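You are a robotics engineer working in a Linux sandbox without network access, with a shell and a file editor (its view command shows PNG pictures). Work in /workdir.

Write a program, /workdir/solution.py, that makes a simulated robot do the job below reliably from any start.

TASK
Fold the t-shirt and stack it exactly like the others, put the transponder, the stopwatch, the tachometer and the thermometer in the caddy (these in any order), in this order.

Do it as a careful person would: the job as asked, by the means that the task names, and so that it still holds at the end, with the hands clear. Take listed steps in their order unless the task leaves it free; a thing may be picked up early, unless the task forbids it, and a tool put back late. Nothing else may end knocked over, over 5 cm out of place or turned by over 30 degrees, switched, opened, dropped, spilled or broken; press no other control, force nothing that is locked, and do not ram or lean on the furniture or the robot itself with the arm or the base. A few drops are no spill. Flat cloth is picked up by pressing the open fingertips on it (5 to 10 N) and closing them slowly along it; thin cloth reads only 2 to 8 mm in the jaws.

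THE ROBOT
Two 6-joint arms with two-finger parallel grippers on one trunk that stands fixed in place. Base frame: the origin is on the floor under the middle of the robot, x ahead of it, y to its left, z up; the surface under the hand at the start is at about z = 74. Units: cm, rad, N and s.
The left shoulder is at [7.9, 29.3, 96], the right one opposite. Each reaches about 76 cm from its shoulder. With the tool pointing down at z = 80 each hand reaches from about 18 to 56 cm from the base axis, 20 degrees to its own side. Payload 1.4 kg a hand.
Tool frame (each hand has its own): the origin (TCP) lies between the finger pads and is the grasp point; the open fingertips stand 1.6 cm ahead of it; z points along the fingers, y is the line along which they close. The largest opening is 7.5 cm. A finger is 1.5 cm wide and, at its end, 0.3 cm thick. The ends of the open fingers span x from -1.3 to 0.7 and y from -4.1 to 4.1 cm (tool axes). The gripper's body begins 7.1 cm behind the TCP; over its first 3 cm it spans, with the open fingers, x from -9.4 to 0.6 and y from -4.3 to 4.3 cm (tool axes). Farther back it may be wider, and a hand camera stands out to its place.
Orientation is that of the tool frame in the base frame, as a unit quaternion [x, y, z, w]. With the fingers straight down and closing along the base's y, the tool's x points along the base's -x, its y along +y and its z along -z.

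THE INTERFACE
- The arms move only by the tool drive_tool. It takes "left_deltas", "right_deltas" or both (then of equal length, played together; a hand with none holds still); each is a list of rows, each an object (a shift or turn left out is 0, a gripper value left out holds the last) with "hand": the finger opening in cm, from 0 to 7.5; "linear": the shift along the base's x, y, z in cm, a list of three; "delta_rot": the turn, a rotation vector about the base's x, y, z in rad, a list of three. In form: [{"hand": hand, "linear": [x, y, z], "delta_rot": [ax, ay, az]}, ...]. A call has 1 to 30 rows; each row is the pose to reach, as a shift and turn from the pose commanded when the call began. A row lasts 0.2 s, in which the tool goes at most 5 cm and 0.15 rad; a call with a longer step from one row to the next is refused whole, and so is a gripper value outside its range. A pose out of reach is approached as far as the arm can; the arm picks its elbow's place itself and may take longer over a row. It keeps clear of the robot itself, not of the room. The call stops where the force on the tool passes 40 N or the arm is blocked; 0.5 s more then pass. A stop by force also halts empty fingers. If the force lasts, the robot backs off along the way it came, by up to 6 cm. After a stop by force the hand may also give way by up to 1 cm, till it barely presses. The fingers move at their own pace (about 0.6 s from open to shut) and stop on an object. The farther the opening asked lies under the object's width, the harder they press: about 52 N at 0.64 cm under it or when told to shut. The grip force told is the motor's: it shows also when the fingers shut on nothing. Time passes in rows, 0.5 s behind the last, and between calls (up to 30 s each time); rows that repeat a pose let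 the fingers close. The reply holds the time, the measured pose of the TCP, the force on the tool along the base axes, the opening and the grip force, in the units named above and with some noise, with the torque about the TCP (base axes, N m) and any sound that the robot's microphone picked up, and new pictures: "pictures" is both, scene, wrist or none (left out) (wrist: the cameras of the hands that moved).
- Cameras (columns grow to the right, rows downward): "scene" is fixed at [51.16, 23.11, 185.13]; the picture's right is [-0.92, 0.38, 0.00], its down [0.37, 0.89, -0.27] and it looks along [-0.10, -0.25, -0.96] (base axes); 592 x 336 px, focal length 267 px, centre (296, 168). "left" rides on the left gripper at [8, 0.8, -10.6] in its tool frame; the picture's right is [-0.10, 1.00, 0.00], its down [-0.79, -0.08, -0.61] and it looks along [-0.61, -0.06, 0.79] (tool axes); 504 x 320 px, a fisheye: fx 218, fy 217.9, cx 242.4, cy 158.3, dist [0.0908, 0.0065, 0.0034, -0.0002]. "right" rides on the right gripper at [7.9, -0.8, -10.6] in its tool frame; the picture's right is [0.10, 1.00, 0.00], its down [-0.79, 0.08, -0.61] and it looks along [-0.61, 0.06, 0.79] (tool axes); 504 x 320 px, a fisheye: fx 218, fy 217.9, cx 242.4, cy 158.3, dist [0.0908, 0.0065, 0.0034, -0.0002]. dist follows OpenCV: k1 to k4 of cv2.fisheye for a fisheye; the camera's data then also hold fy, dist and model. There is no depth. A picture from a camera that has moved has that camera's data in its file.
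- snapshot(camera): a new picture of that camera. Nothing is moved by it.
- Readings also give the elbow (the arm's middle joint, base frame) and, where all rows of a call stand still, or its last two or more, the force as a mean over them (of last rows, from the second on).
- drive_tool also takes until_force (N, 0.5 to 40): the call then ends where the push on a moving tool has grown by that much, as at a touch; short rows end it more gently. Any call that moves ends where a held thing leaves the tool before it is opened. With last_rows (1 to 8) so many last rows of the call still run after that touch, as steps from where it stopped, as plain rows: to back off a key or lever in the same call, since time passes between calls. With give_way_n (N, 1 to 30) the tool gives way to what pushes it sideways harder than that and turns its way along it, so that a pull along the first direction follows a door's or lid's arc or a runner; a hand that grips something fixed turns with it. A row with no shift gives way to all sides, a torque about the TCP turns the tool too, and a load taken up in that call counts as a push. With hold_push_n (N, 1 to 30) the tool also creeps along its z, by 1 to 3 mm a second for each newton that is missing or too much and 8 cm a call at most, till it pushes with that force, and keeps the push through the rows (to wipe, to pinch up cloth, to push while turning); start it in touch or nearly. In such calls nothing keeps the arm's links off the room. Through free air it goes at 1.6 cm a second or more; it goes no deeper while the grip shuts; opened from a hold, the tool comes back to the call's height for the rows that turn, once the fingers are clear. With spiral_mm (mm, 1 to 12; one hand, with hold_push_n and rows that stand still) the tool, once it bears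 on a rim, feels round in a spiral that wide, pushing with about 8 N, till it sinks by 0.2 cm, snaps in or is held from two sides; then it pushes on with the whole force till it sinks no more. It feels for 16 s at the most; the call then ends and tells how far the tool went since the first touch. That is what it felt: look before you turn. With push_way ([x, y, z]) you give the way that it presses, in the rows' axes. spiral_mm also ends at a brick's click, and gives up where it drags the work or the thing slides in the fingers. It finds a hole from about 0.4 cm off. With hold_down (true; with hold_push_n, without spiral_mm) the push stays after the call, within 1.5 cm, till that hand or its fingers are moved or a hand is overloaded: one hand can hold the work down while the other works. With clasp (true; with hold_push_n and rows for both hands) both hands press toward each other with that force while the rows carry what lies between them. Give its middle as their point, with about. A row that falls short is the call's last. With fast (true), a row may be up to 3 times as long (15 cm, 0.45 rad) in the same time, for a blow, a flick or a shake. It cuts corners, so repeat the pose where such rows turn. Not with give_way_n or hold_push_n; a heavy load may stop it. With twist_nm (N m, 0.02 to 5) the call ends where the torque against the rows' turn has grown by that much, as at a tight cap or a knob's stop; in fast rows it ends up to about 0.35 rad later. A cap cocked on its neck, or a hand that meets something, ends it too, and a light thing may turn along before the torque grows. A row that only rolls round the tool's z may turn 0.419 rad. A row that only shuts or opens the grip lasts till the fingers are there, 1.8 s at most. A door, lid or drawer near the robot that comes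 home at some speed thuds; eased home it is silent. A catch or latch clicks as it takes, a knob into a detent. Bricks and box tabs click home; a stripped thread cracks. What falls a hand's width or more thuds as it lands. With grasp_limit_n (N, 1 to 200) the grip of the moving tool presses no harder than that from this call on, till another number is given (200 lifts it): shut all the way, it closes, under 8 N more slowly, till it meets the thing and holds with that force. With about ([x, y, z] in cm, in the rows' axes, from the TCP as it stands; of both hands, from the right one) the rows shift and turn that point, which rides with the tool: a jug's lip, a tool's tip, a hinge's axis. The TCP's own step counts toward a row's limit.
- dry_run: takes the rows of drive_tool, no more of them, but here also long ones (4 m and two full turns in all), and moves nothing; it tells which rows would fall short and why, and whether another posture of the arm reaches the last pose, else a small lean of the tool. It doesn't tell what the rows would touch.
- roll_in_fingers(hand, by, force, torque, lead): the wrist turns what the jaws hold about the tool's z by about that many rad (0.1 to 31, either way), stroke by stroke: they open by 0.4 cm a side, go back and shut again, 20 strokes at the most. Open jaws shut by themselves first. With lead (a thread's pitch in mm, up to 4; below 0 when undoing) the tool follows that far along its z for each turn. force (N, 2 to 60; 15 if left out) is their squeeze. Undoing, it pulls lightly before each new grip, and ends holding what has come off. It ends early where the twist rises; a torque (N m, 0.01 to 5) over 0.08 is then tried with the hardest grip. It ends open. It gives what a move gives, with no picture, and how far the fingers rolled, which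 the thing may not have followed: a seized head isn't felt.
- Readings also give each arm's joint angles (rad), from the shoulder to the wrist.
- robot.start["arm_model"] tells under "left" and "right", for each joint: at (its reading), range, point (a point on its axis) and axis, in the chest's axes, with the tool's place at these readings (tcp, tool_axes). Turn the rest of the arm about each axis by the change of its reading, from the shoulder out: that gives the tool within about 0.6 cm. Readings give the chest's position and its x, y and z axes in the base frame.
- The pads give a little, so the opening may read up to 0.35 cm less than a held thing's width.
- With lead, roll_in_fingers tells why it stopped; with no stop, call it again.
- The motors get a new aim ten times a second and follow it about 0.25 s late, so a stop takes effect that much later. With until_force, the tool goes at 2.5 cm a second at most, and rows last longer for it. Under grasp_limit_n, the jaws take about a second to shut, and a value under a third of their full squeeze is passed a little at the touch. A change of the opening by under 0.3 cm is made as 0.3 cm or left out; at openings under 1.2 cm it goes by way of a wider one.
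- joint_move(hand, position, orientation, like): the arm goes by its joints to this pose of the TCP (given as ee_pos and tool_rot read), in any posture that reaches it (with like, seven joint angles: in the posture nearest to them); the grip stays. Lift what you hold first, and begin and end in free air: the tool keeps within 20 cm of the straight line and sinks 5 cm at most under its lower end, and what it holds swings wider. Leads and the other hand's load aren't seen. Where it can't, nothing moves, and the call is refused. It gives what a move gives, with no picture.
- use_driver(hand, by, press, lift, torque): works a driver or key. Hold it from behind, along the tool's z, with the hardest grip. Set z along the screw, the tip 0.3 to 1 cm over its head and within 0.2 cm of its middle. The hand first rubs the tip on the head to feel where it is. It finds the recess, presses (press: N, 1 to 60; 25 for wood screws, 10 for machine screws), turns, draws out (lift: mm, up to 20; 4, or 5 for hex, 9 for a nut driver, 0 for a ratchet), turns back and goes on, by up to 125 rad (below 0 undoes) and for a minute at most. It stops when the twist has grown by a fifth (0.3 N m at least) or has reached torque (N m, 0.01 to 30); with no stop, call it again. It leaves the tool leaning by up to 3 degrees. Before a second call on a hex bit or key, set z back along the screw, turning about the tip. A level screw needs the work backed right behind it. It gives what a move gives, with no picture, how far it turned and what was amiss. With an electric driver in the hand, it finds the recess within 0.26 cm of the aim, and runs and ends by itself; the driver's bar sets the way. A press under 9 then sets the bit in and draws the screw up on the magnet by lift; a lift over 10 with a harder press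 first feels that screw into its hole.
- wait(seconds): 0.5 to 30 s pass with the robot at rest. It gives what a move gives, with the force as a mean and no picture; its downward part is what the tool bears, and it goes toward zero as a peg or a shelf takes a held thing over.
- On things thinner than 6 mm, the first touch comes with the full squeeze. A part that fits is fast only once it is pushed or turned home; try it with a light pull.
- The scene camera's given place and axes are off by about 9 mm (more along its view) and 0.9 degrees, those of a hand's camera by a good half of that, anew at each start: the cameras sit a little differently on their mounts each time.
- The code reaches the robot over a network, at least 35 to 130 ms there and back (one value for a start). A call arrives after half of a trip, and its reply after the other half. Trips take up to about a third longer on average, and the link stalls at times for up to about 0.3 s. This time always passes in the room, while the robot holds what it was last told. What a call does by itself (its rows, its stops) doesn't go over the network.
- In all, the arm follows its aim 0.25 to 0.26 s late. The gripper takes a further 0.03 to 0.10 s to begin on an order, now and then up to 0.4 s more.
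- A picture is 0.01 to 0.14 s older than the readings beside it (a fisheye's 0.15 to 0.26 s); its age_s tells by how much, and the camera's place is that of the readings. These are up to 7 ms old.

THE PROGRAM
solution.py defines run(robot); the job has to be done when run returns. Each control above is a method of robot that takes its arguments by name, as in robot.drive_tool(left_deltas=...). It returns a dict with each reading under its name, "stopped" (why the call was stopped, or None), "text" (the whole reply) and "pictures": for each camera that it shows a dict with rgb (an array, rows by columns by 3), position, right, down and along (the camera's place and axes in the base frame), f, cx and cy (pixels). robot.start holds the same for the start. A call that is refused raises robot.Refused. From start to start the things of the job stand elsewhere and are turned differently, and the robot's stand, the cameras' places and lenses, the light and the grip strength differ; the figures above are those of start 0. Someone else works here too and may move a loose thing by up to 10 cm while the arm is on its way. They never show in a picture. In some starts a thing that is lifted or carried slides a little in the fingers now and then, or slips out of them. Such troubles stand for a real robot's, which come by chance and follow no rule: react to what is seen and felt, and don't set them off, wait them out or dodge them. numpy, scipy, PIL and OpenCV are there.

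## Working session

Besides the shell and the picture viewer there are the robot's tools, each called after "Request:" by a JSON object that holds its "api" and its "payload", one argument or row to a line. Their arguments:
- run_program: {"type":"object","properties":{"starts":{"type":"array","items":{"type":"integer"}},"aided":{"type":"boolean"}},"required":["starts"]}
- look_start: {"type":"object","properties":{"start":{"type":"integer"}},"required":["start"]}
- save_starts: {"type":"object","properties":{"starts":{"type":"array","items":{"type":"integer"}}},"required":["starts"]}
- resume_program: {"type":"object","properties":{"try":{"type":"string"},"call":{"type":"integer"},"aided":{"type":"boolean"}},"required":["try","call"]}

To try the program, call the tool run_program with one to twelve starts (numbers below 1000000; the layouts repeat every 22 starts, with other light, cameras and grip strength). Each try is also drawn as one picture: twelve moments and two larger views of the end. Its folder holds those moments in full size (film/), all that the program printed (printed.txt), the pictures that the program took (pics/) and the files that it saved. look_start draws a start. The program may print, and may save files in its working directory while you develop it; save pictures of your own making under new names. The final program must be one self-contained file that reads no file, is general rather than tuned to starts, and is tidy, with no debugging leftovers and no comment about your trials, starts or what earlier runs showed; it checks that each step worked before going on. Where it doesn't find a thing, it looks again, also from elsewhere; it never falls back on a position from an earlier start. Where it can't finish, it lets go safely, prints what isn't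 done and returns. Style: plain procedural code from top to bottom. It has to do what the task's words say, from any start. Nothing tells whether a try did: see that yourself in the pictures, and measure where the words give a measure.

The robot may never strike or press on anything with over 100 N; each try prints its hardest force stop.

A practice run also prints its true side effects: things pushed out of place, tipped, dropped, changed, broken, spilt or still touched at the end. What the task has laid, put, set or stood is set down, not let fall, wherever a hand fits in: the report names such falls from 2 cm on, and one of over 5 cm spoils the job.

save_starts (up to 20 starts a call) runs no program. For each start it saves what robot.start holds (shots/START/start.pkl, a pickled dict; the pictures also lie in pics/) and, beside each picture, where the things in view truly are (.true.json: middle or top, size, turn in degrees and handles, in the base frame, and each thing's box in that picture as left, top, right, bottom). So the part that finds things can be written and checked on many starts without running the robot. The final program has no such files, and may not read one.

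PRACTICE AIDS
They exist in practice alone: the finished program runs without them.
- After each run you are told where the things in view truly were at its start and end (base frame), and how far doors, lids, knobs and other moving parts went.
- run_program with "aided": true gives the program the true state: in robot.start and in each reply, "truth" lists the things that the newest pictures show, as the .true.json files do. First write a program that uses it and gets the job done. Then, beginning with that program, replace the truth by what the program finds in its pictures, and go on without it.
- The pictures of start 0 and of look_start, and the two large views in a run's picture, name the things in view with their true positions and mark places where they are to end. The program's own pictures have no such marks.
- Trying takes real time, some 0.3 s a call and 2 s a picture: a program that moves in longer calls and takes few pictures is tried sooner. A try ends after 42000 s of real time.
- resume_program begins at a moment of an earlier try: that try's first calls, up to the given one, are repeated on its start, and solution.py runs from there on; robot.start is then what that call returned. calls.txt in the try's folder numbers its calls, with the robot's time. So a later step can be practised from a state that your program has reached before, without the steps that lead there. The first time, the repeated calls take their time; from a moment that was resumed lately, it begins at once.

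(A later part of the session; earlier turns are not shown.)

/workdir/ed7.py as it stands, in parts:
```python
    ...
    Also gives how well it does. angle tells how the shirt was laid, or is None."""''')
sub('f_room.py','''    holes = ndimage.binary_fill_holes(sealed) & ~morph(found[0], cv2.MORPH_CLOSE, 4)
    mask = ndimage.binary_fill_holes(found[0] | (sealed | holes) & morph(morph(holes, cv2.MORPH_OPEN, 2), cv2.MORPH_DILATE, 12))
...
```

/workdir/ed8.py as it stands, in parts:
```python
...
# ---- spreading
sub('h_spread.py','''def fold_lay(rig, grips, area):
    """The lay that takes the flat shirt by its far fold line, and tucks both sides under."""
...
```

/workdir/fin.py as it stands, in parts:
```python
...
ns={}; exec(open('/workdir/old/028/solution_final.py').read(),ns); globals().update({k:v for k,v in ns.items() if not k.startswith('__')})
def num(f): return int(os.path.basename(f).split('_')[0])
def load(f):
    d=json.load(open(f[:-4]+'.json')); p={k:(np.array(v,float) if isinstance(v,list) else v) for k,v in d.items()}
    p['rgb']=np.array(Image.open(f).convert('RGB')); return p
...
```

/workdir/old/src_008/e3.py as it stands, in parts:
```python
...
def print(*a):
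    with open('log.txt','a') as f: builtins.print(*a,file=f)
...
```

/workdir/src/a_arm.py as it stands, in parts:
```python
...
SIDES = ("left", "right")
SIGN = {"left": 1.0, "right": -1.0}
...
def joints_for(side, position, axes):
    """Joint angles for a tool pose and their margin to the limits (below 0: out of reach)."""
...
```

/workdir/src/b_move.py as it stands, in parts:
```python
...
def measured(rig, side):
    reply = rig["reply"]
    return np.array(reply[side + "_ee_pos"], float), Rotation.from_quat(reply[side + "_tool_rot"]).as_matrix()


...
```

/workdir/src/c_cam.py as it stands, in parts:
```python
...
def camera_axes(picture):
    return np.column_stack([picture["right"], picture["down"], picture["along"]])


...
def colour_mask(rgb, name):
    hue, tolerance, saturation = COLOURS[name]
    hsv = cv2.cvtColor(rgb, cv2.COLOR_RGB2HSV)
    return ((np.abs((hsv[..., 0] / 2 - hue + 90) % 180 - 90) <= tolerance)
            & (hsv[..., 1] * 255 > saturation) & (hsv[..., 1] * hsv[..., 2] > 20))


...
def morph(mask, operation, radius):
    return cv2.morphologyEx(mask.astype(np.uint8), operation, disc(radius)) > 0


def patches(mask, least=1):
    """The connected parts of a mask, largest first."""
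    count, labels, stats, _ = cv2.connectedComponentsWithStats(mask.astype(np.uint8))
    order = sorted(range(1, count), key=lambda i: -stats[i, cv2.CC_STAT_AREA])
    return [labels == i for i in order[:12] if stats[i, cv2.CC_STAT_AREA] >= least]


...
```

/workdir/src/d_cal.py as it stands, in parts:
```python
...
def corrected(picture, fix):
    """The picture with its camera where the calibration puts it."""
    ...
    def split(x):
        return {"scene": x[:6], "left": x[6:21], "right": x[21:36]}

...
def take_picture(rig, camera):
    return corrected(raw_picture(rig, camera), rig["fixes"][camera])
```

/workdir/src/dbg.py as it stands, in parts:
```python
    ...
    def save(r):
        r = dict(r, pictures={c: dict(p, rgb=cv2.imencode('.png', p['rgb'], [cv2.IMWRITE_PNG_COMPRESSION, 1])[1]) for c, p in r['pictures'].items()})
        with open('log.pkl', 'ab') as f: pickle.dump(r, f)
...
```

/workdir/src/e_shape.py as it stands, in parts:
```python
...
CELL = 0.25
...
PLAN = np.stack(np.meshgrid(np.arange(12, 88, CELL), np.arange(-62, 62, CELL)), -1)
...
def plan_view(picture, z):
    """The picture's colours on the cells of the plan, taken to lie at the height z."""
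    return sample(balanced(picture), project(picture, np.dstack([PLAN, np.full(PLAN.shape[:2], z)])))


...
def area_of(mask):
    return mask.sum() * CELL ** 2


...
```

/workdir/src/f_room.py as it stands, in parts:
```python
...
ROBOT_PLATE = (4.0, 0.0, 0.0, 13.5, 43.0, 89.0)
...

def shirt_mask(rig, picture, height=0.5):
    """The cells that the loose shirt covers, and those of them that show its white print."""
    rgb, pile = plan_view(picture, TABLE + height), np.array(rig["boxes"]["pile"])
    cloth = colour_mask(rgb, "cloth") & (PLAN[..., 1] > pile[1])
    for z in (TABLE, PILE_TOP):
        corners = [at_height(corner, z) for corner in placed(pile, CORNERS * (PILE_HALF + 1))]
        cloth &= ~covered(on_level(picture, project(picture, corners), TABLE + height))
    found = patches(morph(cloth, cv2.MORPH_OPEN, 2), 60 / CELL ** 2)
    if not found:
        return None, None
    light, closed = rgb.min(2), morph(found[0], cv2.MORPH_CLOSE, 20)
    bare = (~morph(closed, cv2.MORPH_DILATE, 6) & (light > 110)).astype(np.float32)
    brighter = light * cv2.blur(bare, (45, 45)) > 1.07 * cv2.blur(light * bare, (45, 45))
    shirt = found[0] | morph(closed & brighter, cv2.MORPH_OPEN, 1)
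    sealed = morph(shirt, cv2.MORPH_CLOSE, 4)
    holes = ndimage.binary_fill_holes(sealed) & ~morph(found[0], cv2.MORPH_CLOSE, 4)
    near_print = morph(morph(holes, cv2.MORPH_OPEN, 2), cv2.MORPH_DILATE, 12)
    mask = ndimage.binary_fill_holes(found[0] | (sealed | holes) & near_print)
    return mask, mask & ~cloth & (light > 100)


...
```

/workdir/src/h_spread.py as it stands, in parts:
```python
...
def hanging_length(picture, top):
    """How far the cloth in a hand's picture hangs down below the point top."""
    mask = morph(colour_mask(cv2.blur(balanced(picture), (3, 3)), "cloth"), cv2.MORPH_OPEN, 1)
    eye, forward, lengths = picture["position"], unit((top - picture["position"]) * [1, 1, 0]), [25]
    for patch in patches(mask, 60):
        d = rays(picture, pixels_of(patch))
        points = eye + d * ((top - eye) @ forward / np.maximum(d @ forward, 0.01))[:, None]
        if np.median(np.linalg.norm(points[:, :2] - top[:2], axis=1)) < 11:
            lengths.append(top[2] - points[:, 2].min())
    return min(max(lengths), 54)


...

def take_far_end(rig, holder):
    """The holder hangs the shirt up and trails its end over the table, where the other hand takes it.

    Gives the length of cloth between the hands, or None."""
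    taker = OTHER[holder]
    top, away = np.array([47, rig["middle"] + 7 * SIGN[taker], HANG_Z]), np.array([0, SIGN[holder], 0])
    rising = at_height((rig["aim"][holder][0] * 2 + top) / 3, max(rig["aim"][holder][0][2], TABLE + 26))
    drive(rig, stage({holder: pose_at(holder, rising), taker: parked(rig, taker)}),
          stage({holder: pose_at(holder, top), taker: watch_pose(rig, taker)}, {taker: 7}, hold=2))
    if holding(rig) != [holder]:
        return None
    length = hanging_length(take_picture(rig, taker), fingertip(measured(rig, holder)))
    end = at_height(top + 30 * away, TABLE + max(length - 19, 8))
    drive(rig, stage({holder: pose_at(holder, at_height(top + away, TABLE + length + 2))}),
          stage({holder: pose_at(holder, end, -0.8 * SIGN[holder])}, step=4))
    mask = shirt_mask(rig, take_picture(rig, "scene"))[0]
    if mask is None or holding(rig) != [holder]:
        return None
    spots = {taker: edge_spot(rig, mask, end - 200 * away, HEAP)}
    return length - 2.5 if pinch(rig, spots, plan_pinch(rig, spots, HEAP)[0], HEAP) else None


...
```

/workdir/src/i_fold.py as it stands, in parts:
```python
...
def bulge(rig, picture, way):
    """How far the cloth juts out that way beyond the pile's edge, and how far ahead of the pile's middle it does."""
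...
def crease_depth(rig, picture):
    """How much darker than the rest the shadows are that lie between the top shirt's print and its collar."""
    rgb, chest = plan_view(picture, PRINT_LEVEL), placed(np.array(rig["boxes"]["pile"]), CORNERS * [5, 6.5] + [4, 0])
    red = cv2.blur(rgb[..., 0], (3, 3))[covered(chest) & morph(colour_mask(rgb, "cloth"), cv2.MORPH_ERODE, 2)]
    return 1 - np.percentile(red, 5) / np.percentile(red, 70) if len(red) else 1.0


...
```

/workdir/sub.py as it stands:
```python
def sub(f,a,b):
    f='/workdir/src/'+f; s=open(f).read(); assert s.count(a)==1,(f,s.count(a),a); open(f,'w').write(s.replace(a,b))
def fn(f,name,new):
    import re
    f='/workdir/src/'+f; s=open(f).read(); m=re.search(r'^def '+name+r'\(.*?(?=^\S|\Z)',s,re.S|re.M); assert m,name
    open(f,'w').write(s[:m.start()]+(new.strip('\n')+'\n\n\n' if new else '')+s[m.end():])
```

View /workdir/v/seq_102.png

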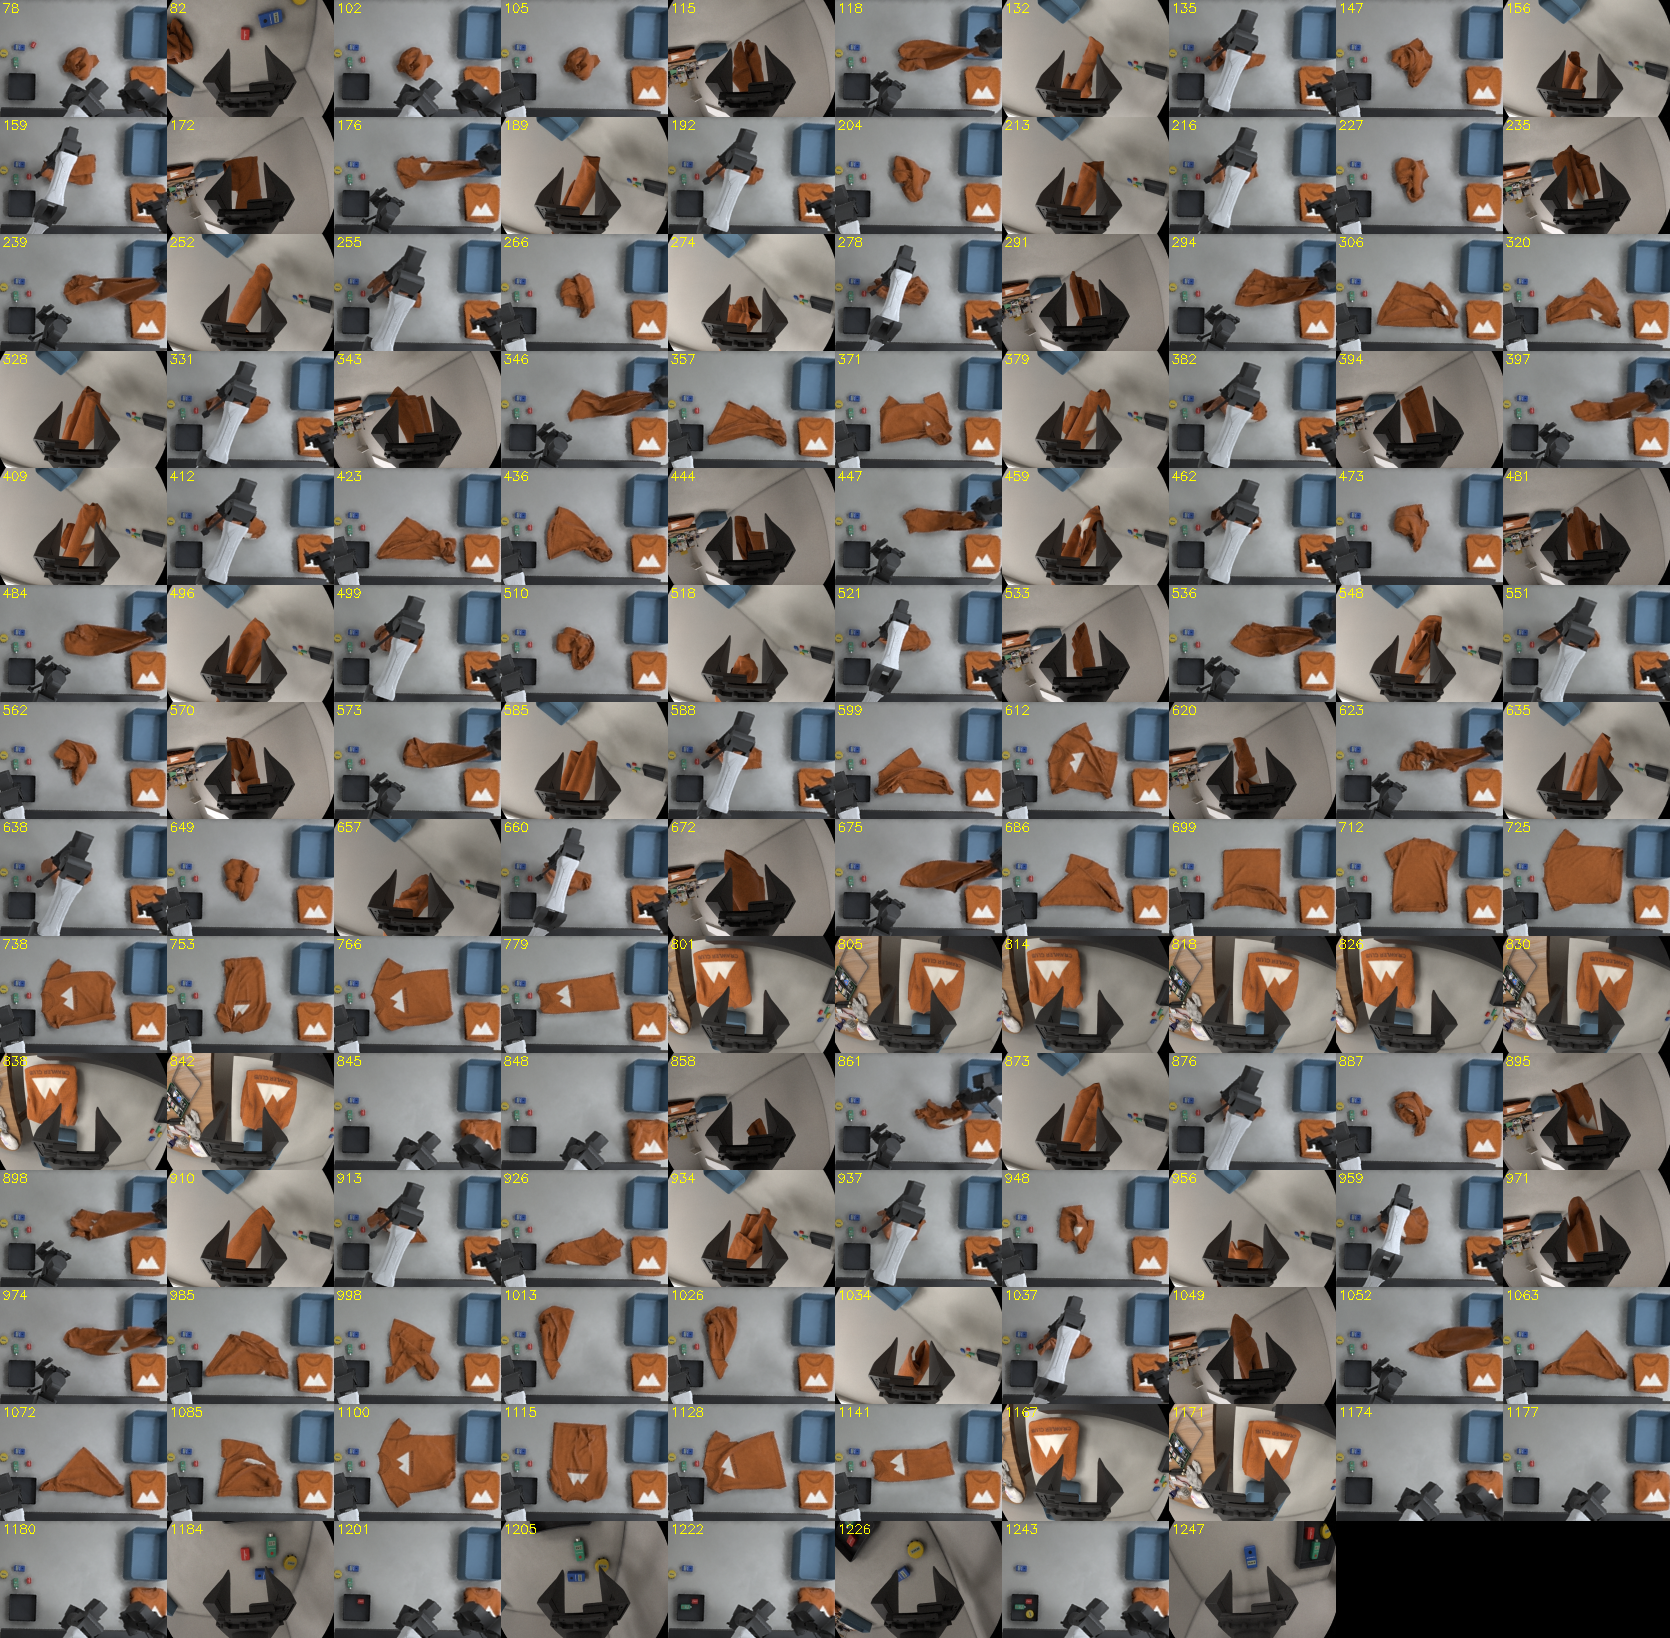

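```bash
cd /workdir && export OMP_NUM_THREADS=1 && cat > fin5.py <<'E'
import sys
from fin import *
run,s='028','102'
rig={'boxes':{'pile':(30.0,-43.2,0.02,11.4,10.3,78.1)}}
calls={int(l.split()[0]):l.split()[1:] for l in open(f'/workdir/runs/{run}_start{s}/calls.txt')}
ims=[]
for n in (135,159,192,216,255,278,331,382,412,462,499,521,551,588,638,660,876,913,937,959):
    p=load(f'/workdir/runs/{run}_start{s}/pics/{n:03d}_scene.png'); m,_=shirt_mask(rig,p)
    rgb=plan_view(p,74.5); c=colour_mask(rgb,'cloth')&(PLAN[...,1]>-29)
    print(n,None if m is None else (area_of(m),PLAN[m][:,1].min(),PLAN[m][:,1].max()),'all',[(round(area_of(q)),PLAN[q][:,1].min(),PLAN[q][:,1].max()) for q in patches(morph(c,cv2.MORPH_OPEN,2),40)])
    im=np.clip(rgb,0,255).astype(np.uint8)
    if m is not None: im[m^morph(m,cv2.MORPH_ERODE,1)]=(0,255,0)
    im=np.ascontiguousarray(im.transpose(1,0,2)[::-1,::-1][20:270,90:420]); cv2.putText(im,str(n),(2,18),0,0.6,(255,255,0),2); ims.append(im)
Image.fromarray(np.vstack([np.hstack(ims[i:i+5]) for i in range(0,len(ims),5)])).save('/workdir/v/t.png')
print(p['position'])
for s in range(92,104): print(s,load(sorted(glob.glob(f'/workdir/runs/028_start{s}/pics/*_scene.png'))[0])['position'])
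E
python fin5.py
```

```text
135 (np.float64(60.0), np.float64(-12.0), np.float64(-0.5)) all [(60, np.float64(-12.0), np.float64(-0.5)), (47, np.float64(11.75), np.float64(21.0)), (14, np.float64(14.0), np.float64(17.75)), (3, np.float64(0.5), np.float64(2.75))]
159 (np.float64(206.0625), np.float64(-11.75), np.float64(3.75)) all [(206, np.float64(-11.75), np.float64(3.75)), (26, np.float64(14.25), np.float64(20.5)), (3, np.float64(18.0), np.float64(19.5))]
192 None all [(56, np.float64(-11.5), np.float64(-2.5)), (34, np.float64(13.5), np.float64(22.0)), (4, np.float64(12.0), np.float64(14.0))]
216 None all [(31, np.float64(12.75), np.float64(19.5)), (25, np.float64(-7.5), np.float64(-1.75)), (7, np.float64(14.5), np.float64(17.5))]
255 None all [(58, np.float64(12.75), np.float64(24.5)), (18, np.float64(-6.75), np.float64(-3.0))]
278 (np.float64(167.1875), np.float64(-10.0), np.float64(4.75)) all [(167, np.float64(-10.0), np.float64(4.75)), (33, np.float64(13.25), np.float64(20.0)), (22, np.float64(17.5), np.float64(25.5))]
331 (np.float64(140.875), np.float64(-15.75), np.float64(-0.25)) all [(141, np.float64(-15.75), np.float64(-0.25)), (20, np.float64(14.0), np.float64(21.75)), (3, np.float64(11.75), np.float64(13.75))]
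382 (np.float64(67.625), np.float64(-13.25), np.float64(-4.75)) all [(68, np.float64(-13.25), np.float64(-4.75)), (19, np.float64(12.75), np.float64(20.25)), (15, np.float64(20.75), np.float64(25.0)), (5, np.float64(11.5), np.float64(13.25)), (4, np.float64(0.25), np.float64(2.75)), (3, np.float64(18.0), np.float64(20.0))]
412 (np.float64(82.625), np.float64(-13.75), np.float64(-3.5)) all [(83, np.float64(-13.75), np.float64(-3.5)), (11, np.float64(18.5), np.float64(22.0)), (8, np.float64(12.25), np.float64(15.0)), (4, np.float64(15.75), np.float64(18.0)), (3, np.float64(13.5), np.float64(15.5)), (2, np.float64(1.25), np.float64(3.0))]
462 None all [(16, np.float64(16.0), np.float64(19.75)), (11, np.float64(-9.0), np.float64(-4.75)), (6, np.float64(13.5), np.float64(16.5)), (4, np.float64(11.75), np.float64(13.25))]
499 None all [(40, np.float64(13.25), np.float64(20.75)), (19, np.float64(10.75), np.float64(15.0)), (13, np.float64(-7.25), np.float64(-3.25)), (4, np.float64(0.5), np.float64(3.25))]
521 (np.float64(178.25), np.float64(-11.75), np.float64(5.25)) all [(178, np.float64(-11.75), np.float64(5.25)), (7, np.float64(14.5), np.float64(18.25))]
551 None all [(41, np.float64(13.5), np.float64(23.25)), (32, np.float64(-12.5), np.float64(-6.0))]
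588 (np.float64(87.25), np.float64(-10.5), np.float64(0.0)) all [(87, np.float64(-10.5), np.float64(0.0)), (12, np.float64(14.75), np.float64(18.75)), (6, np.float64(19.0), np.float64(22.5)), (5, np.float64(12.5), np.float64(14.5))]
638 None all [(38, np.float64(13.5), np.float64(20.0)), (10, np.float64(-8.75), np.float64(-5.75)), (10, np.float64(10.75), np.float64(14.0))]
660 (np.float64(125.25), np.float64(-8.5), np.float64(5.5)) all [(125, np.float64(-8.5), np.float64(5.5)), (32, np.float64(13.0), np.float64(19.0)), (3, np.float64(17.0), np.float64(18.75))]
876 None all [(19, np.float64(-12.0), np.float64(-6.25)), (6, np.float64(11.5), np.float64(14.25)), (3, np.float64(10.5), np.float64(12.25))]
913 (np.float64(69.875), np.float64(12.75), np.float64(25.0)) all [(70, np.float64(12.75), np.float64(25.0)), (34, np.float64(-9.75), np.float64(-1.25)), (6, np.float64(0.75), np.float64(5.0))]
937 None all [(17, np.float64(12.25), np.float64(16.0)), (7, np.float64(-8.5), np.float64(-5.25)), (6, np.float64(13.25), np.float64(16.25)), (3, np.float64(-3.5), np.float64(-1.5)), (3, np.float64(0.75), np.float64(2.75))]
959 (np.float64(240.5625), np.float64(-9.75), np.float64(4.5)) all [(241, np.float64(-9.75), np.float64(4.5)), (22, np.float64(14.5), np.float64(19.0))]
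[ 29.24  34.78 182.15]
92 [ 50.53 -19.97 187.15]
93 [ 20.2   -2.4  225.11]
94 [ 65.78  22.91 180.55]
95 [ 58.48  21.47 184.88]
96 [ 49.97   2.73 187.42]
97 [ 28.08 -12.59 189.35]
98 [ 36.03 -27.09 222.31]
99 [ 51.59   1.94 187.8 ]
100 [ 31.5  -38.62 218.78]
101 [ 49.64 -26.83 184.47]
102 [ 29.24  34.78 182.15]
103 [ 36.17 -20.28 187.51]
```

View /workdir/v/t.png

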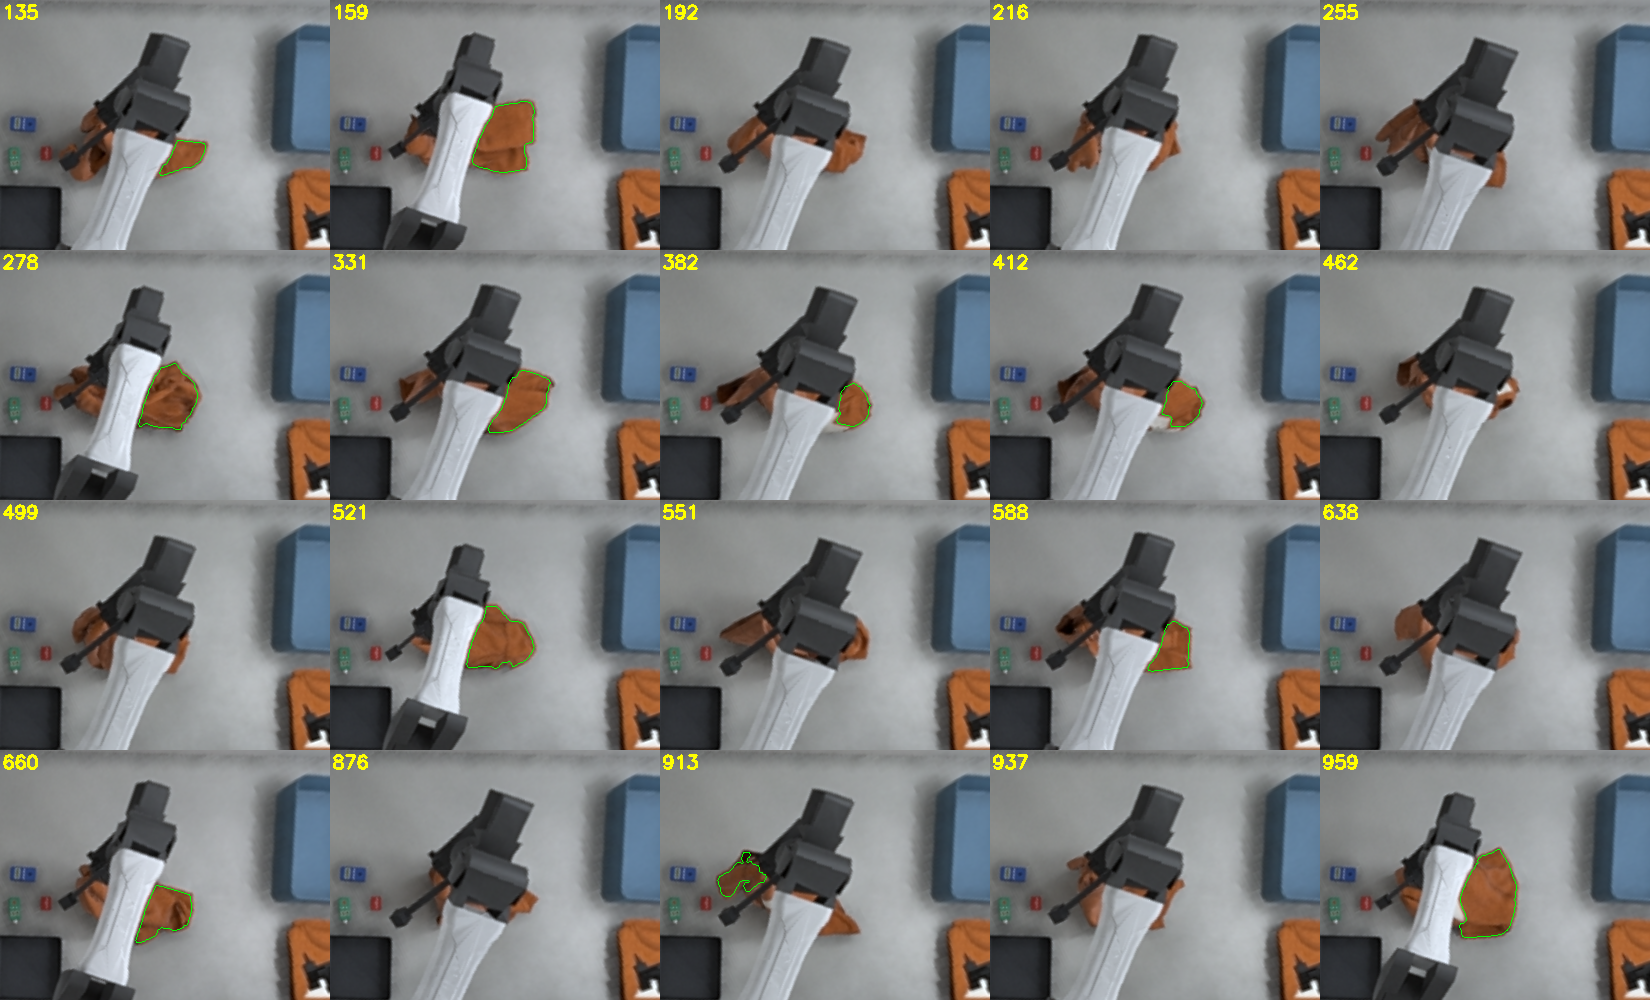

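```bash
cd /workdir && export OMP_NUM_THREADS=1 && cat src/dbg.py | cut -c1-260; cat build.py; cat src/var.py; grep -h "JUTS\|PRINT\|CREASE\|NEAT" runs/027_start8[0-5]/log.txt | head -40
```

```text
import builtins, pickle, time, types, traceback
np.set_printoptions(precision=1, suppress=True, linewidth=170, legacy='1.25')
DBG = dict(t0=time.time(), n=0, truth=None)
def note(*a):
    with open('log.txt', 'a') as f: builtins.print(*a, file=f)
def spy(robot):
    DBG['start'] = robot.start; DBG['t0'] = time.time()
    def wrap(name):
        def call(**k):
            try: r = getattr(robot, name)(**k)
            except robot.Refused: note('REFUSED !!', traceback.format_exc()[-300:]); raise
            DBG['calls'] = DBG.get('calls', 0) + 1
            if name == 'dry_run':
                if 'every row' not in r['text']: note('DRY', r['text'][:150])
                return r
            DBG['n'] += 1
            who = '/'.join(f.name for f in traceback.extract_stack()[:-1] if f.filename == spy.__code__.co_filename and f.name not in ('run', 'traced', 'drive', 'main', 'fold_shirt', 'raw_picture', 'take_picture', '<dictcomp>', '<listcomp>'))
            extra = [l[:170] for l in r['text'].split('\n') if not l.startswith(('left_', 'right_', 'chest', 't:', 'stops so')) and 'joints allow' not in l]
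            line = f"#{DBG['n']} t={r.get('t')} real={time.time()-DBG['t0']:.0f} {who}"
            for s in SIDES:
                if s + '_deltas' in k:
                    line += f" {s[0].upper()}{np.array(r[s+'_ee_pos'])} F{np.array(r[s+'_ft_force']).round().astype(int)} g{r[s+'_finger_gap']}/{r[s+'_finger_force']:.0f}"
            note(line, ' !! ' + str(extra) if extra and name != 'snapshot' else '')
            for x in r.get('truth') or []:
                if 'own_corners' in x and x['name'].startswith('orange') and r['pictures']: DBG['truth'] = x
            save(dict(r, who=who, n=DBG['n'], args=k, call=DBG['calls'], **({'rig': {a: b for a, b in DBG['rig'].items() if a not in ('robot', 'reply')}} if name == 'snapshot' and 'middle' in DBG.get('rig', {}) else {}))); DBG['last'] = r
            if name == 'snapshot' and k['camera'] == 'scene' and time.time() - DBG['t0'] > REAL_LIMIT and not DBG.get('folded') and 'fold_sides/look_at_shirt' in who: raise GivenUp('time')
            return r
        return call
    def save(r):
        r = dict(r, pictures={c: dict(p, rgb=cv2.imencode('.png', p['rgb'], [cv2.IMWRITE_PNG_COMPRESSION, 1])[1]) for c, p in r['pictures'].items()})
        with open('log.pkl', 'ab') as f: pickle.dump(r, f)
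    save(dict(robot.start, who='start', n=0, args={}))
    return types.SimpleNamespace(start=robot.start, Refused=robot.Refused, **{n: wrap(n) for n in ('drive_tool', 'snapshot', 'wait', 'dry_run', 'joint_move')})
def brief():
    t = DBG['truth']
    return t and ' '.join(f"{n}{np.array(p)}" for n, p in zip('ABCDN', t['own_corners'] + [t['neck']])) + f" top {t['top_z']} open {t['lies_open']}"
def trace(name, after=None, before=None):
    plain = globals()[name]
    def traced(*a, **k):
        if before: before(*a, **k)
        r = plain(*a, **k)
        if after:
            try: after(r, *a, **k)
            except Exception: note('TRACE !!', traceback.format_exc()[-200:])
        return r
    globals()[name] = traced
def strip_note(r, rig, mask, white):
    frame = r[0]; local, misfit = fit_stretch(mask, NECK, 8, rig['place']); u, v = seen_from(frame, outline_of(mask)).T; h = np.abs(edges_of(mask, frame))
    note('STRIP', r[2], 'print', print_frame(seen_from(frame, PLAN[patches(white)[0]])) * [1, 1, 57.3] if white.any() else None, h[0], h[1], 'neck', round(misfit, 2), seen_from(frame, placed(local, NECK)) - NECK, 'v', np.percentile(v, [0, 8, 100]), 'umax', rou
def lay_note(lay, *a):
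    DBG['folded'] = bool(lay) and lay['name'] == 'fold'
    if lay: note('RELAY', lay['name'], lay['ends'], round(lay['travel'], 1), lay['over'], 'cost', round(lay['cost'], 2))
def boxes(rig, names): return [f"{n[:3]}{np.array(rig['boxes'][n][:3])}" for n in names]
def install():
    trace('survey', lambda r, rig: note('BOX', *boxes(rig, rig['boxes']), 'middle', round(rig['middle'], 1)), lambda rig: DBG.update(rig=rig))
    trace('look_at_shirt', lambda r, *a: note('LOOK', 'area', area_of(r[0]), 'white', area_of(r[1]), brief()))
    trace('match_shirt', lambda r, *a: note('MATCH', r[0].round(2).tolist(), 'agree', round(float(r[1]), 2)))
    trace('read_strip', strip_note); trace('next_lay', lay_note); trace('lays_by_shape', lambda r, *a: note('LAYS', *[f"{l['name']}{'*' * int(l['over'])}:{l['cost']:.1f}" for l in r]))
    trace('pinch', lambda r, *a: r or note('NO PINCH'), lambda rig, spots, plan, kind: note('PINCH', {s: (spots[s][0][:2], round(spots[s][1], 2), plan[s][:, 2].round(2).tolist(), round(yaw_of(plan[s]), 2)) for s in spots}))
    trace('lay_anew', lambda r, *a: r or note('NO LAY !!')); trace('stack_strip', lambda r, *a: note('STACKED', r))
    trace('take_far_end', lambda r, *a: note('LENGTH', r))
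    trace('bulge', lambda r, rig, p, way: note('BULGE', way, np.array(r))); trace('square_up', lambda r, *a: note('JUTS', np.array(r)))
    trace('crease_depth', lambda r, *a: note('CREASE', round(float(r), 2))); trace('print_offset', lambda r, *a: note('PRINT', r * [1, 1, 57.3]))
    trace('lies_neatly', lambda r, *a: note('END', r, brief()))
    trace('look_at_instruments', lambda r, rig: note('ITEMS', *boxes(rig, sorted(r) + ['caddy'])))
    trace('look_closely', lambda r, rig, n: note('CLOSE', r, *boxes(rig, [n])))
    trace('plan_grip', lambda r, rig, n: note('GRIP', n, r and (r[0], r[1][:, 2].round(2).tolist(), round(wrapped(yaw_of(r[1]) - rig['boxes'][n][2]), 2), r[2], round(r[3], 1))))
    trace('take_instrument', lambda r, rig, n: note('TAKEN', n, r is not None))
    trace('set_down', lambda r, rig, axes, point, yaw: note('SET', r, point, true_tip(rig, 'left')))
plain_run = run
def run(robot):
    install(); robot = spy(robot)
    return plain_run(robot) if MODE == 'full' else experiment(robot)
import glob,re,sys,ast
parts=[open(f).read().strip('\n') for f in sorted(glob.glob('/workdir/src/[a-k]_*.py'))+['/workdir/src/z_run.py']]
text=re.sub(r'\n{4,}','\n\n\n','\n\n\n'.join(parts))+'\n'
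if sys.argv[1:]!=['final']: text+=open('/workdir/src/var.py').read()+open('/workdir/src/dbg.py').read()
ast.parse(text); open('/workdir/solution.py','w').write(text)
MODE='full'; REAL_LIMIT=10500
def variant(i): pass
def experiment(robot):
    import base64
    rig=pickle.loads(base64.b64decode(RIG)); rig.update(robot=robot); rig['lays left']=80; DBG['rig']=rig; rig['reply']=robot.wait(seconds=0.5)
    if MODE=='nudge': return lies_neatly(rig)
    if MODE=='items': return fill_caddy(rig)
    if MODE=='stack':
        mask,white=look_at_shirt(rig,1.2); strip=mask,*read_strip(rig,mask,white)[:2]
    else: strip=fold_sides(rig)
    if MODE!='fold' and stack_strip(rig,*strip): lies_neatly(rig)
JUTS [-0.3  1.8]
CREASE 0.23
PRINT [ 0.6 -1.4  1.4]
JUTS [0.2 0.6]
CREASE 0.15
PRINT [ 0.6 -1.7  3.7]
JUTS [0.7 0.5]
CREASE 0.3
PRINT [-0.2 -2.7  2.8]
JUTS [1.  0.7]
CREASE 0.12
PRINT [-0.  -1.8  0.8]
JUTS [1.1 0.4]
CREASE 0.24
PRINT [-0.3 -0.7  3.3]
JUTS [-0.5  0.2]
CREASE 0.35
PRINT [ 1.4 -2.8 -8.8]
JUTS [0.6 0.2]
CREASE 0.28
PRINT [ 1.5 -1.1  6.2]
JUTS [1.3 0.2]
CREASE 0.23
PRINT [-0.1 -1.5  0.3]
```

```bash
cd /workdir && export OMP_NUM_THREADS=1 && cat > fin6.py <<'E'
# what the watching hand sees of the table, and where trailing ends lay
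import sys
from fin import *
PILE={92:(30,-43.2,31.7),93:(37.8,-32.3,41.7),94:(32,-37.8,36.7),95:(30,-32.6,41.7),96:(29,-42.6,31.7),97:(31,-33.4,41.7),98:(30.6,-21.3,46.7),99:(29.6,-40,31.7),100:(30.2,-34.2,36.7),101:(30,-40.5,31.7),102:(30,-43.2,31.7),103:(30,-38.2,36.7)}
ims=[]
for s,(x,y,c) in PILE.items():
    rig={'boxes':{'pile':(x,y,0,11.4,10.3,78.1)}}; mid=(y+10.3+c-8)/2; out=[]
    F=sorted(glob.glob(f'/workdir/runs/028_start{s}/pics/*.png'),key=num)
    for f,g in zip(F,F[1:]):
        if f.endswith('_scene.png') or not g.endswith('_scene.png') or num(g)-num(f)>4: continue
        p=load(f); side=os.path.basename(f).split('_')[1][:-4]
        if p['along'][2]<-0.85 or num(f)<30 or abs(p['position'][1]-mid-28*SIGN[side])>12: continue
        m=shirt_mask(rig,load(g))[0]; t=SIGN[side]*(PLAN[...,1]-mid)
        out.append(f"{side[0]}{'-' if m is None else '%.0f@%.0f'%(t[m].max(),PLAN[m][t[m].argmax(),0])}")
        if s in(98,102) and len(out)<4:
            im=np.clip(plan_view(p,74.5),0,255).astype(np.uint8); im[np.abs(t+14)<.2]=(255,0,0); im[np.abs(t)<.2]=(0,255,0)
            if m is not None: im[m^morph(m,cv2.MORPH_ERODE,1)]=(0,0,255)
            ims.append(np.ascontiguousarray(im.transpose(1,0,2)[::-1,::-1])); print(p['position'],p['along'])
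    print(s,*out)
Image.fromarray(np.vstack([np.hstack(ims[i:i+3]) for i in range(0,6,3)])).save('/workdir/v/t.png')
E
python fin6.py
```

```text
92 r11@46 l5@42 r7@54 r13@43 l10@44 r1@45 l7@52 r11@46 l6@42
93 r10@52 l14@45 r7@46
94 r10@43 r9@44 l7@35
95 r9@46 r4@48 l7@45 l11@46 r8@41
96 r10@45 l9@50 r7@46 r9@46 l8@56 l9@52 r5@46 l6@41 r9@44 l6@48 r9@48
97 r9@44 l11@50 r11@50 r4@40 l9@45 l10@43 r2@45 r10@50 l12@42
[ 35.03  -9.08 108.15] [ 0.3357  0.6642 -0.6679]
[ 23.1  -18.02  98.68] [ 0.7415  0.6707 -0.0148]
[ 20.91  40.96 101.41] [ 0.9153 -0.3129 -0.2534]
98 r13@46 r5@52 l8@48 l7@41 r7@50
99 r11@40 l8@48 r5@40 r9@46 l11@46 l14@42 r9@44
100 r10@46 l10@48 r4@57 l7@46 r7@46 r4@42 l9@42 l15@54 r5@46 l- l11@51 r3@48 l2@46 l6@44 r9@55 l14@46 r7@46
101 r10@42 l5@48 r10@50
[21.97 27.54 99.09] [ 0.8173 -0.573  -0.0608]
[ 21.65 -32.86  99.79] [ 0.8622  0.4935 -0.1145]
[ 21.29 -32.74  99.77] [ 0.8625  0.4926 -0.1157]
102 l12@50 r7@46 r7@54 l12@47 r- r- l11@45 r- r5@46 l10@39 r11@50 l10@42 r9@44 l9@46 r9@44 l9@51 r- l11@44 r- r7@46 l12@46 r- l8@46 r6@47 l11@40 r- r4@42 l10@42 l2@45 r- l7@48 r-17@51 r- r5@48 l11@49 r4@45 l6@43
103 r8@43 l13@46 r6@49 r8@46 l5@41
```

View /workdir/v/t.png

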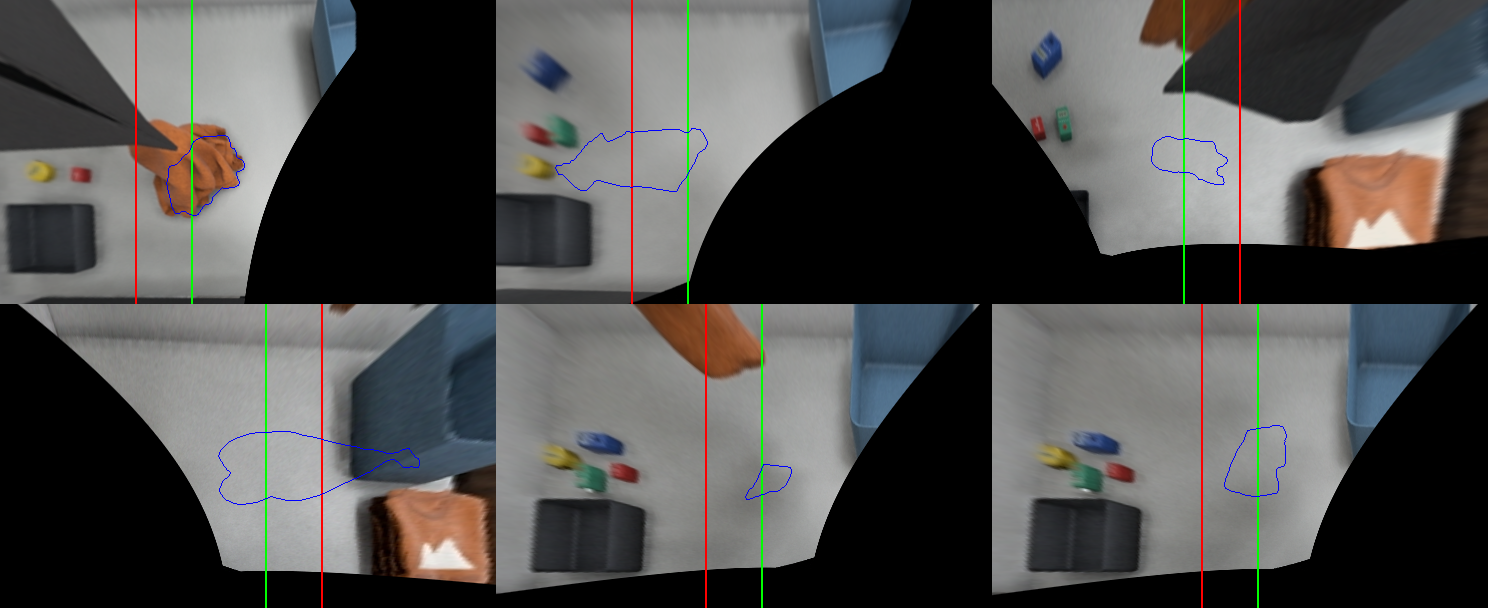

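```bash
cd /workdir && export OMP_NUM_THREADS=1 && python - <<'E'
from sub import *
sub('f_room.py','''def shirt_mask(rig, picture, height=0.5):
    """The cells that the loose shirt covers, and those of them that show its white print."""''','''def shirt_mask(rig, picture, height=0.5, within=True, least=60):
    """The cells that the loose shirt covers within a part of the plan, and those of them that show its white print."""''')
sub('f_room.py','''& (PLAN[..., 1] > pile[1])
''','''& (PLAN[..., 1] > pile[1]) & within
''')
sub('f_room.py','''cv2.MORPH_OPEN, 2), 60 / CELL ** 2)''','''cv2.MORPH_OPEN, 2), least / CELL ** 2)''')
sub('h_spread.py','''def take_far_end(rig, holder):''','''def trailing_end(rig, taker):
    """The cells that the trailed shirt's end covers, or None; where an arm hides it from above, the taker looks."""
    within = SIGN[taker] * (PLAN[..., 1] - rig["middle"]) > -12
    for camera in ("scene", taker):
        mask = shirt_mask(rig, take_picture(rig, camera), within=within, least=25)[0]
        if mask is not None:
            return mask
    return None


def take_far_end(rig, holder):''')
sub('h_spread.py','''    mask = shirt_mask(rig, take_picture(rig, "scene"))[0]
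    if mask is None or holding''','''    mask = trailing_end(rig, taker)
    if mask is None or holding''')
E
cat > fin7.py <<'E'
# replays the calibration of final-build runs from their pictures, and gives the exact flaws of each stacking
import sys,pickle
from fin import *
st=pickle.load(open('/workdir/shots/0/start.pkl','rb')); M={}
for s in SIDES:
    p=st['pictures'][s]; P,A=measured({'reply':st},s); M[s]=((np.array(p['position'])-P)@A,A.T@camera_axes(p))
def pic(f):
    p=load(f); s=os.path.basename(f).split('_')[1][:-4]
    if s=='scene': return p
    A=Rotation.from_matrix(camera_axes(p)@M[s][1].T).as_matrix(); tool=(p['position']-A@M[s][0],A)
    return dict(p,side=s,tool=tool,joints=joints_for(s,*tool)[0])
for s in sys.argv[1:]:
    F=sorted(glob.glob(f'/workdir/runs/028_start{s}/pics/*.png'),key=num); k=''.join(os.path.basename(f).split('_')[1][0] for f in F)
    Q=[pic(f) for f in F[3:12]]
    class R: start={'pictures':{'scene':pic([f for f in F[:3] if 'scene' in f][0])}}
    rig={'robot':R,'boxes':{'plate':ROBOT_PLATE,'bound':(0,300,0,1,1,0)},'fixes':{'scene':np.zeros(6),'left':np.zeros(15),'right':np.zeros(15)}}
    ns.update(overview=lambda r:0,drive=lambda *a:0,free_way=lambda *a:[],raw_picture=lambda r,c:Q.pop(0),withdraw=lambda *a:0)
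    ns['survey'](rig); pickle.dump({a:b for a,b in rig.items() if a!='robot'},open(f'/workdir/v/rig_028_{s}.pkl','wb'))
    for m in re.finditer('rrs',k[12:]):
        i=12+m.start(); L,Rr,S=[corrected(pic(f),rig['fixes'][c]) for f,c in zip(F[i:i+3],('right','right','scene'))]; Q[:]=[pic(f) for f in F[i+3:i+5]]
        l,r=bulge(rig,L,[0,1])[0],bulge(rig,Rr,[0,-1])[0]; near=np.mean([bulge(rig,p,[-1,0])[0] for p in(L,Rr)]); far=bulge(rig,S,[1,0])[0]
        op=17.5-(rig['boxes']['pile'][0]-12.2-near); cr=crease_depth(rig,S); po=ns['print_offset'](rig,S)
        fl=np.maximum([l/1.5,r/1.5,(l+r)/2.6,near/1.4,far/1.8,op/1.25,cr/.26,*np.abs(po)/[2,2.1,.125]],0)
        print(s,num(F[i]),'juts l r near far',np.round([l,r,near,far],1),'flaws',fl.round(2).tolist(),'max %.2f n4 %.2f'%(fl.max(),np.linalg.norm(fl,4)),flush=True)
E
python fin7.py 92 93 94 95 96 97 > /tmp/a.txt 2>&1 & python fin7.py 98 99 100 101 102 103 > /tmp/b.txt 2>&1; wait; cat /tmp/a.txt /tmp/b.txt
```

```text
92 559 juts l r near far [ 1.1  0.4 -0.2  0.3] flaws [0.75, 0.24, 0.57, 0.0, 0.16, 0.0, 0.74, 0.38, 0.22, 0.12] max 0.75 n4 0.93
93 218 juts l r near far [-0.6  1.3  0.1 -0.3] flaws [0.0, 0.84, 0.27, 0.07, 0.0, 0.0, 0.55, 0.47, 0.21, 0.25] max 0.84 n4 0.90
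94 254 juts l r near far [ 0.4  1.1 -0.3  1.3] flaws [0.24, 0.71, 0.55, 0.0, 0.72, 0.0, 0.9, 0.95, 0.17, 0.76] max 0.95 n4 1.25
95 241 juts l r near far [1.  1.3 0.  0.7] flaws [0.64, 0.86, 0.87, 0.03, 0.36, 0.11, 0.59, 0.11, 0.01, 0.42] max 0.87 n4 1.10
96 618 juts l r near far [ 0.4  1.2 -0.3  0.7] flaws [0.25, 0.8, 0.6, 0.0, 0.41, 0.44, 0.43, 0.18, 0.42, 0.13] max 0.80 n4 0.91
97 421 juts l r near far [-0.4  0.8 -0.4  0.3] flaws [0.0, 0.56, 0.19, 0.0, 0.17, 0.0, 0.44, 0.52, 0.15, 0.32] max 0.56 n4 0.69
98 338 juts l r near far [-0.6  1.2  0.2  0.6] flaws [0.0, 0.79, 0.23, 0.14, 0.34, 0.02, 0.44, 0.76, 0.03, 0.28] max 0.79 n4 0.94
99 401 juts l r near far [ 0.6  1.2 -0.2  0.8] flaws [0.41, 0.83, 0.72, 0.0, 0.42, 0.0, 0.68, 0.15, 0.01, 0.07] max 0.83 n4 1.00
100 529 juts l r near far [1.1 0.7 1.4 1.1] flaws [0.74, 0.48, 0.7, 0.97, 0.59, 1.23, 0.88, 0.3, 0.35, 1.13] max 1.23 n4 1.57
100 700 juts l r near far [1.1 0.7 0.3 1.3] flaws [0.74, 0.49, 0.71, 0.23, 0.72, 0.39, 0.82, 0.64, 0.24, 1.43] max 1.43 n4 1.54
100 1013 juts l r near far [0.8 0.7 0.4 0.8] flaws [0.53, 0.47, 0.57, 0.31, 0.45, 0.49, 0.43, 0.16, 0.49, 1.12] max 1.12 n4 1.20
101 203 juts l r near far [ 0.8  0.6 -0.2  0.3] flaws [0.53, 0.38, 0.53, 0.0, 0.17, 0.0, 0.77, 0.36, 0.05, 0.25] max 0.77 n4 0.86
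102 838 juts l r near far [ 1.1  0.7 -0.3 -1.8] flaws [0.73, 0.46, 0.68, 0.0, 0.0, 0.02, 0.91, 1.08, 1.31, 0.19] max 1.31 n4 1.54
102 1167 juts l r near far [-0.3  0.7 -0.5 -1.8] flaws [0.0, 0.46, 0.17, 0.0, 0.0, 0.0, 1.02, 0.72, 0.87, 1.16] max 1.16 n4 1.40
103 345 juts l r near far [ 0.7  0.4 -0.  -0.1] flaws [0.5, 0.27, 0.44, 0.0, 0.0, 0.01, 0.47, 0.42, 0.02, 0.43] max 0.50 n4 0.68
```

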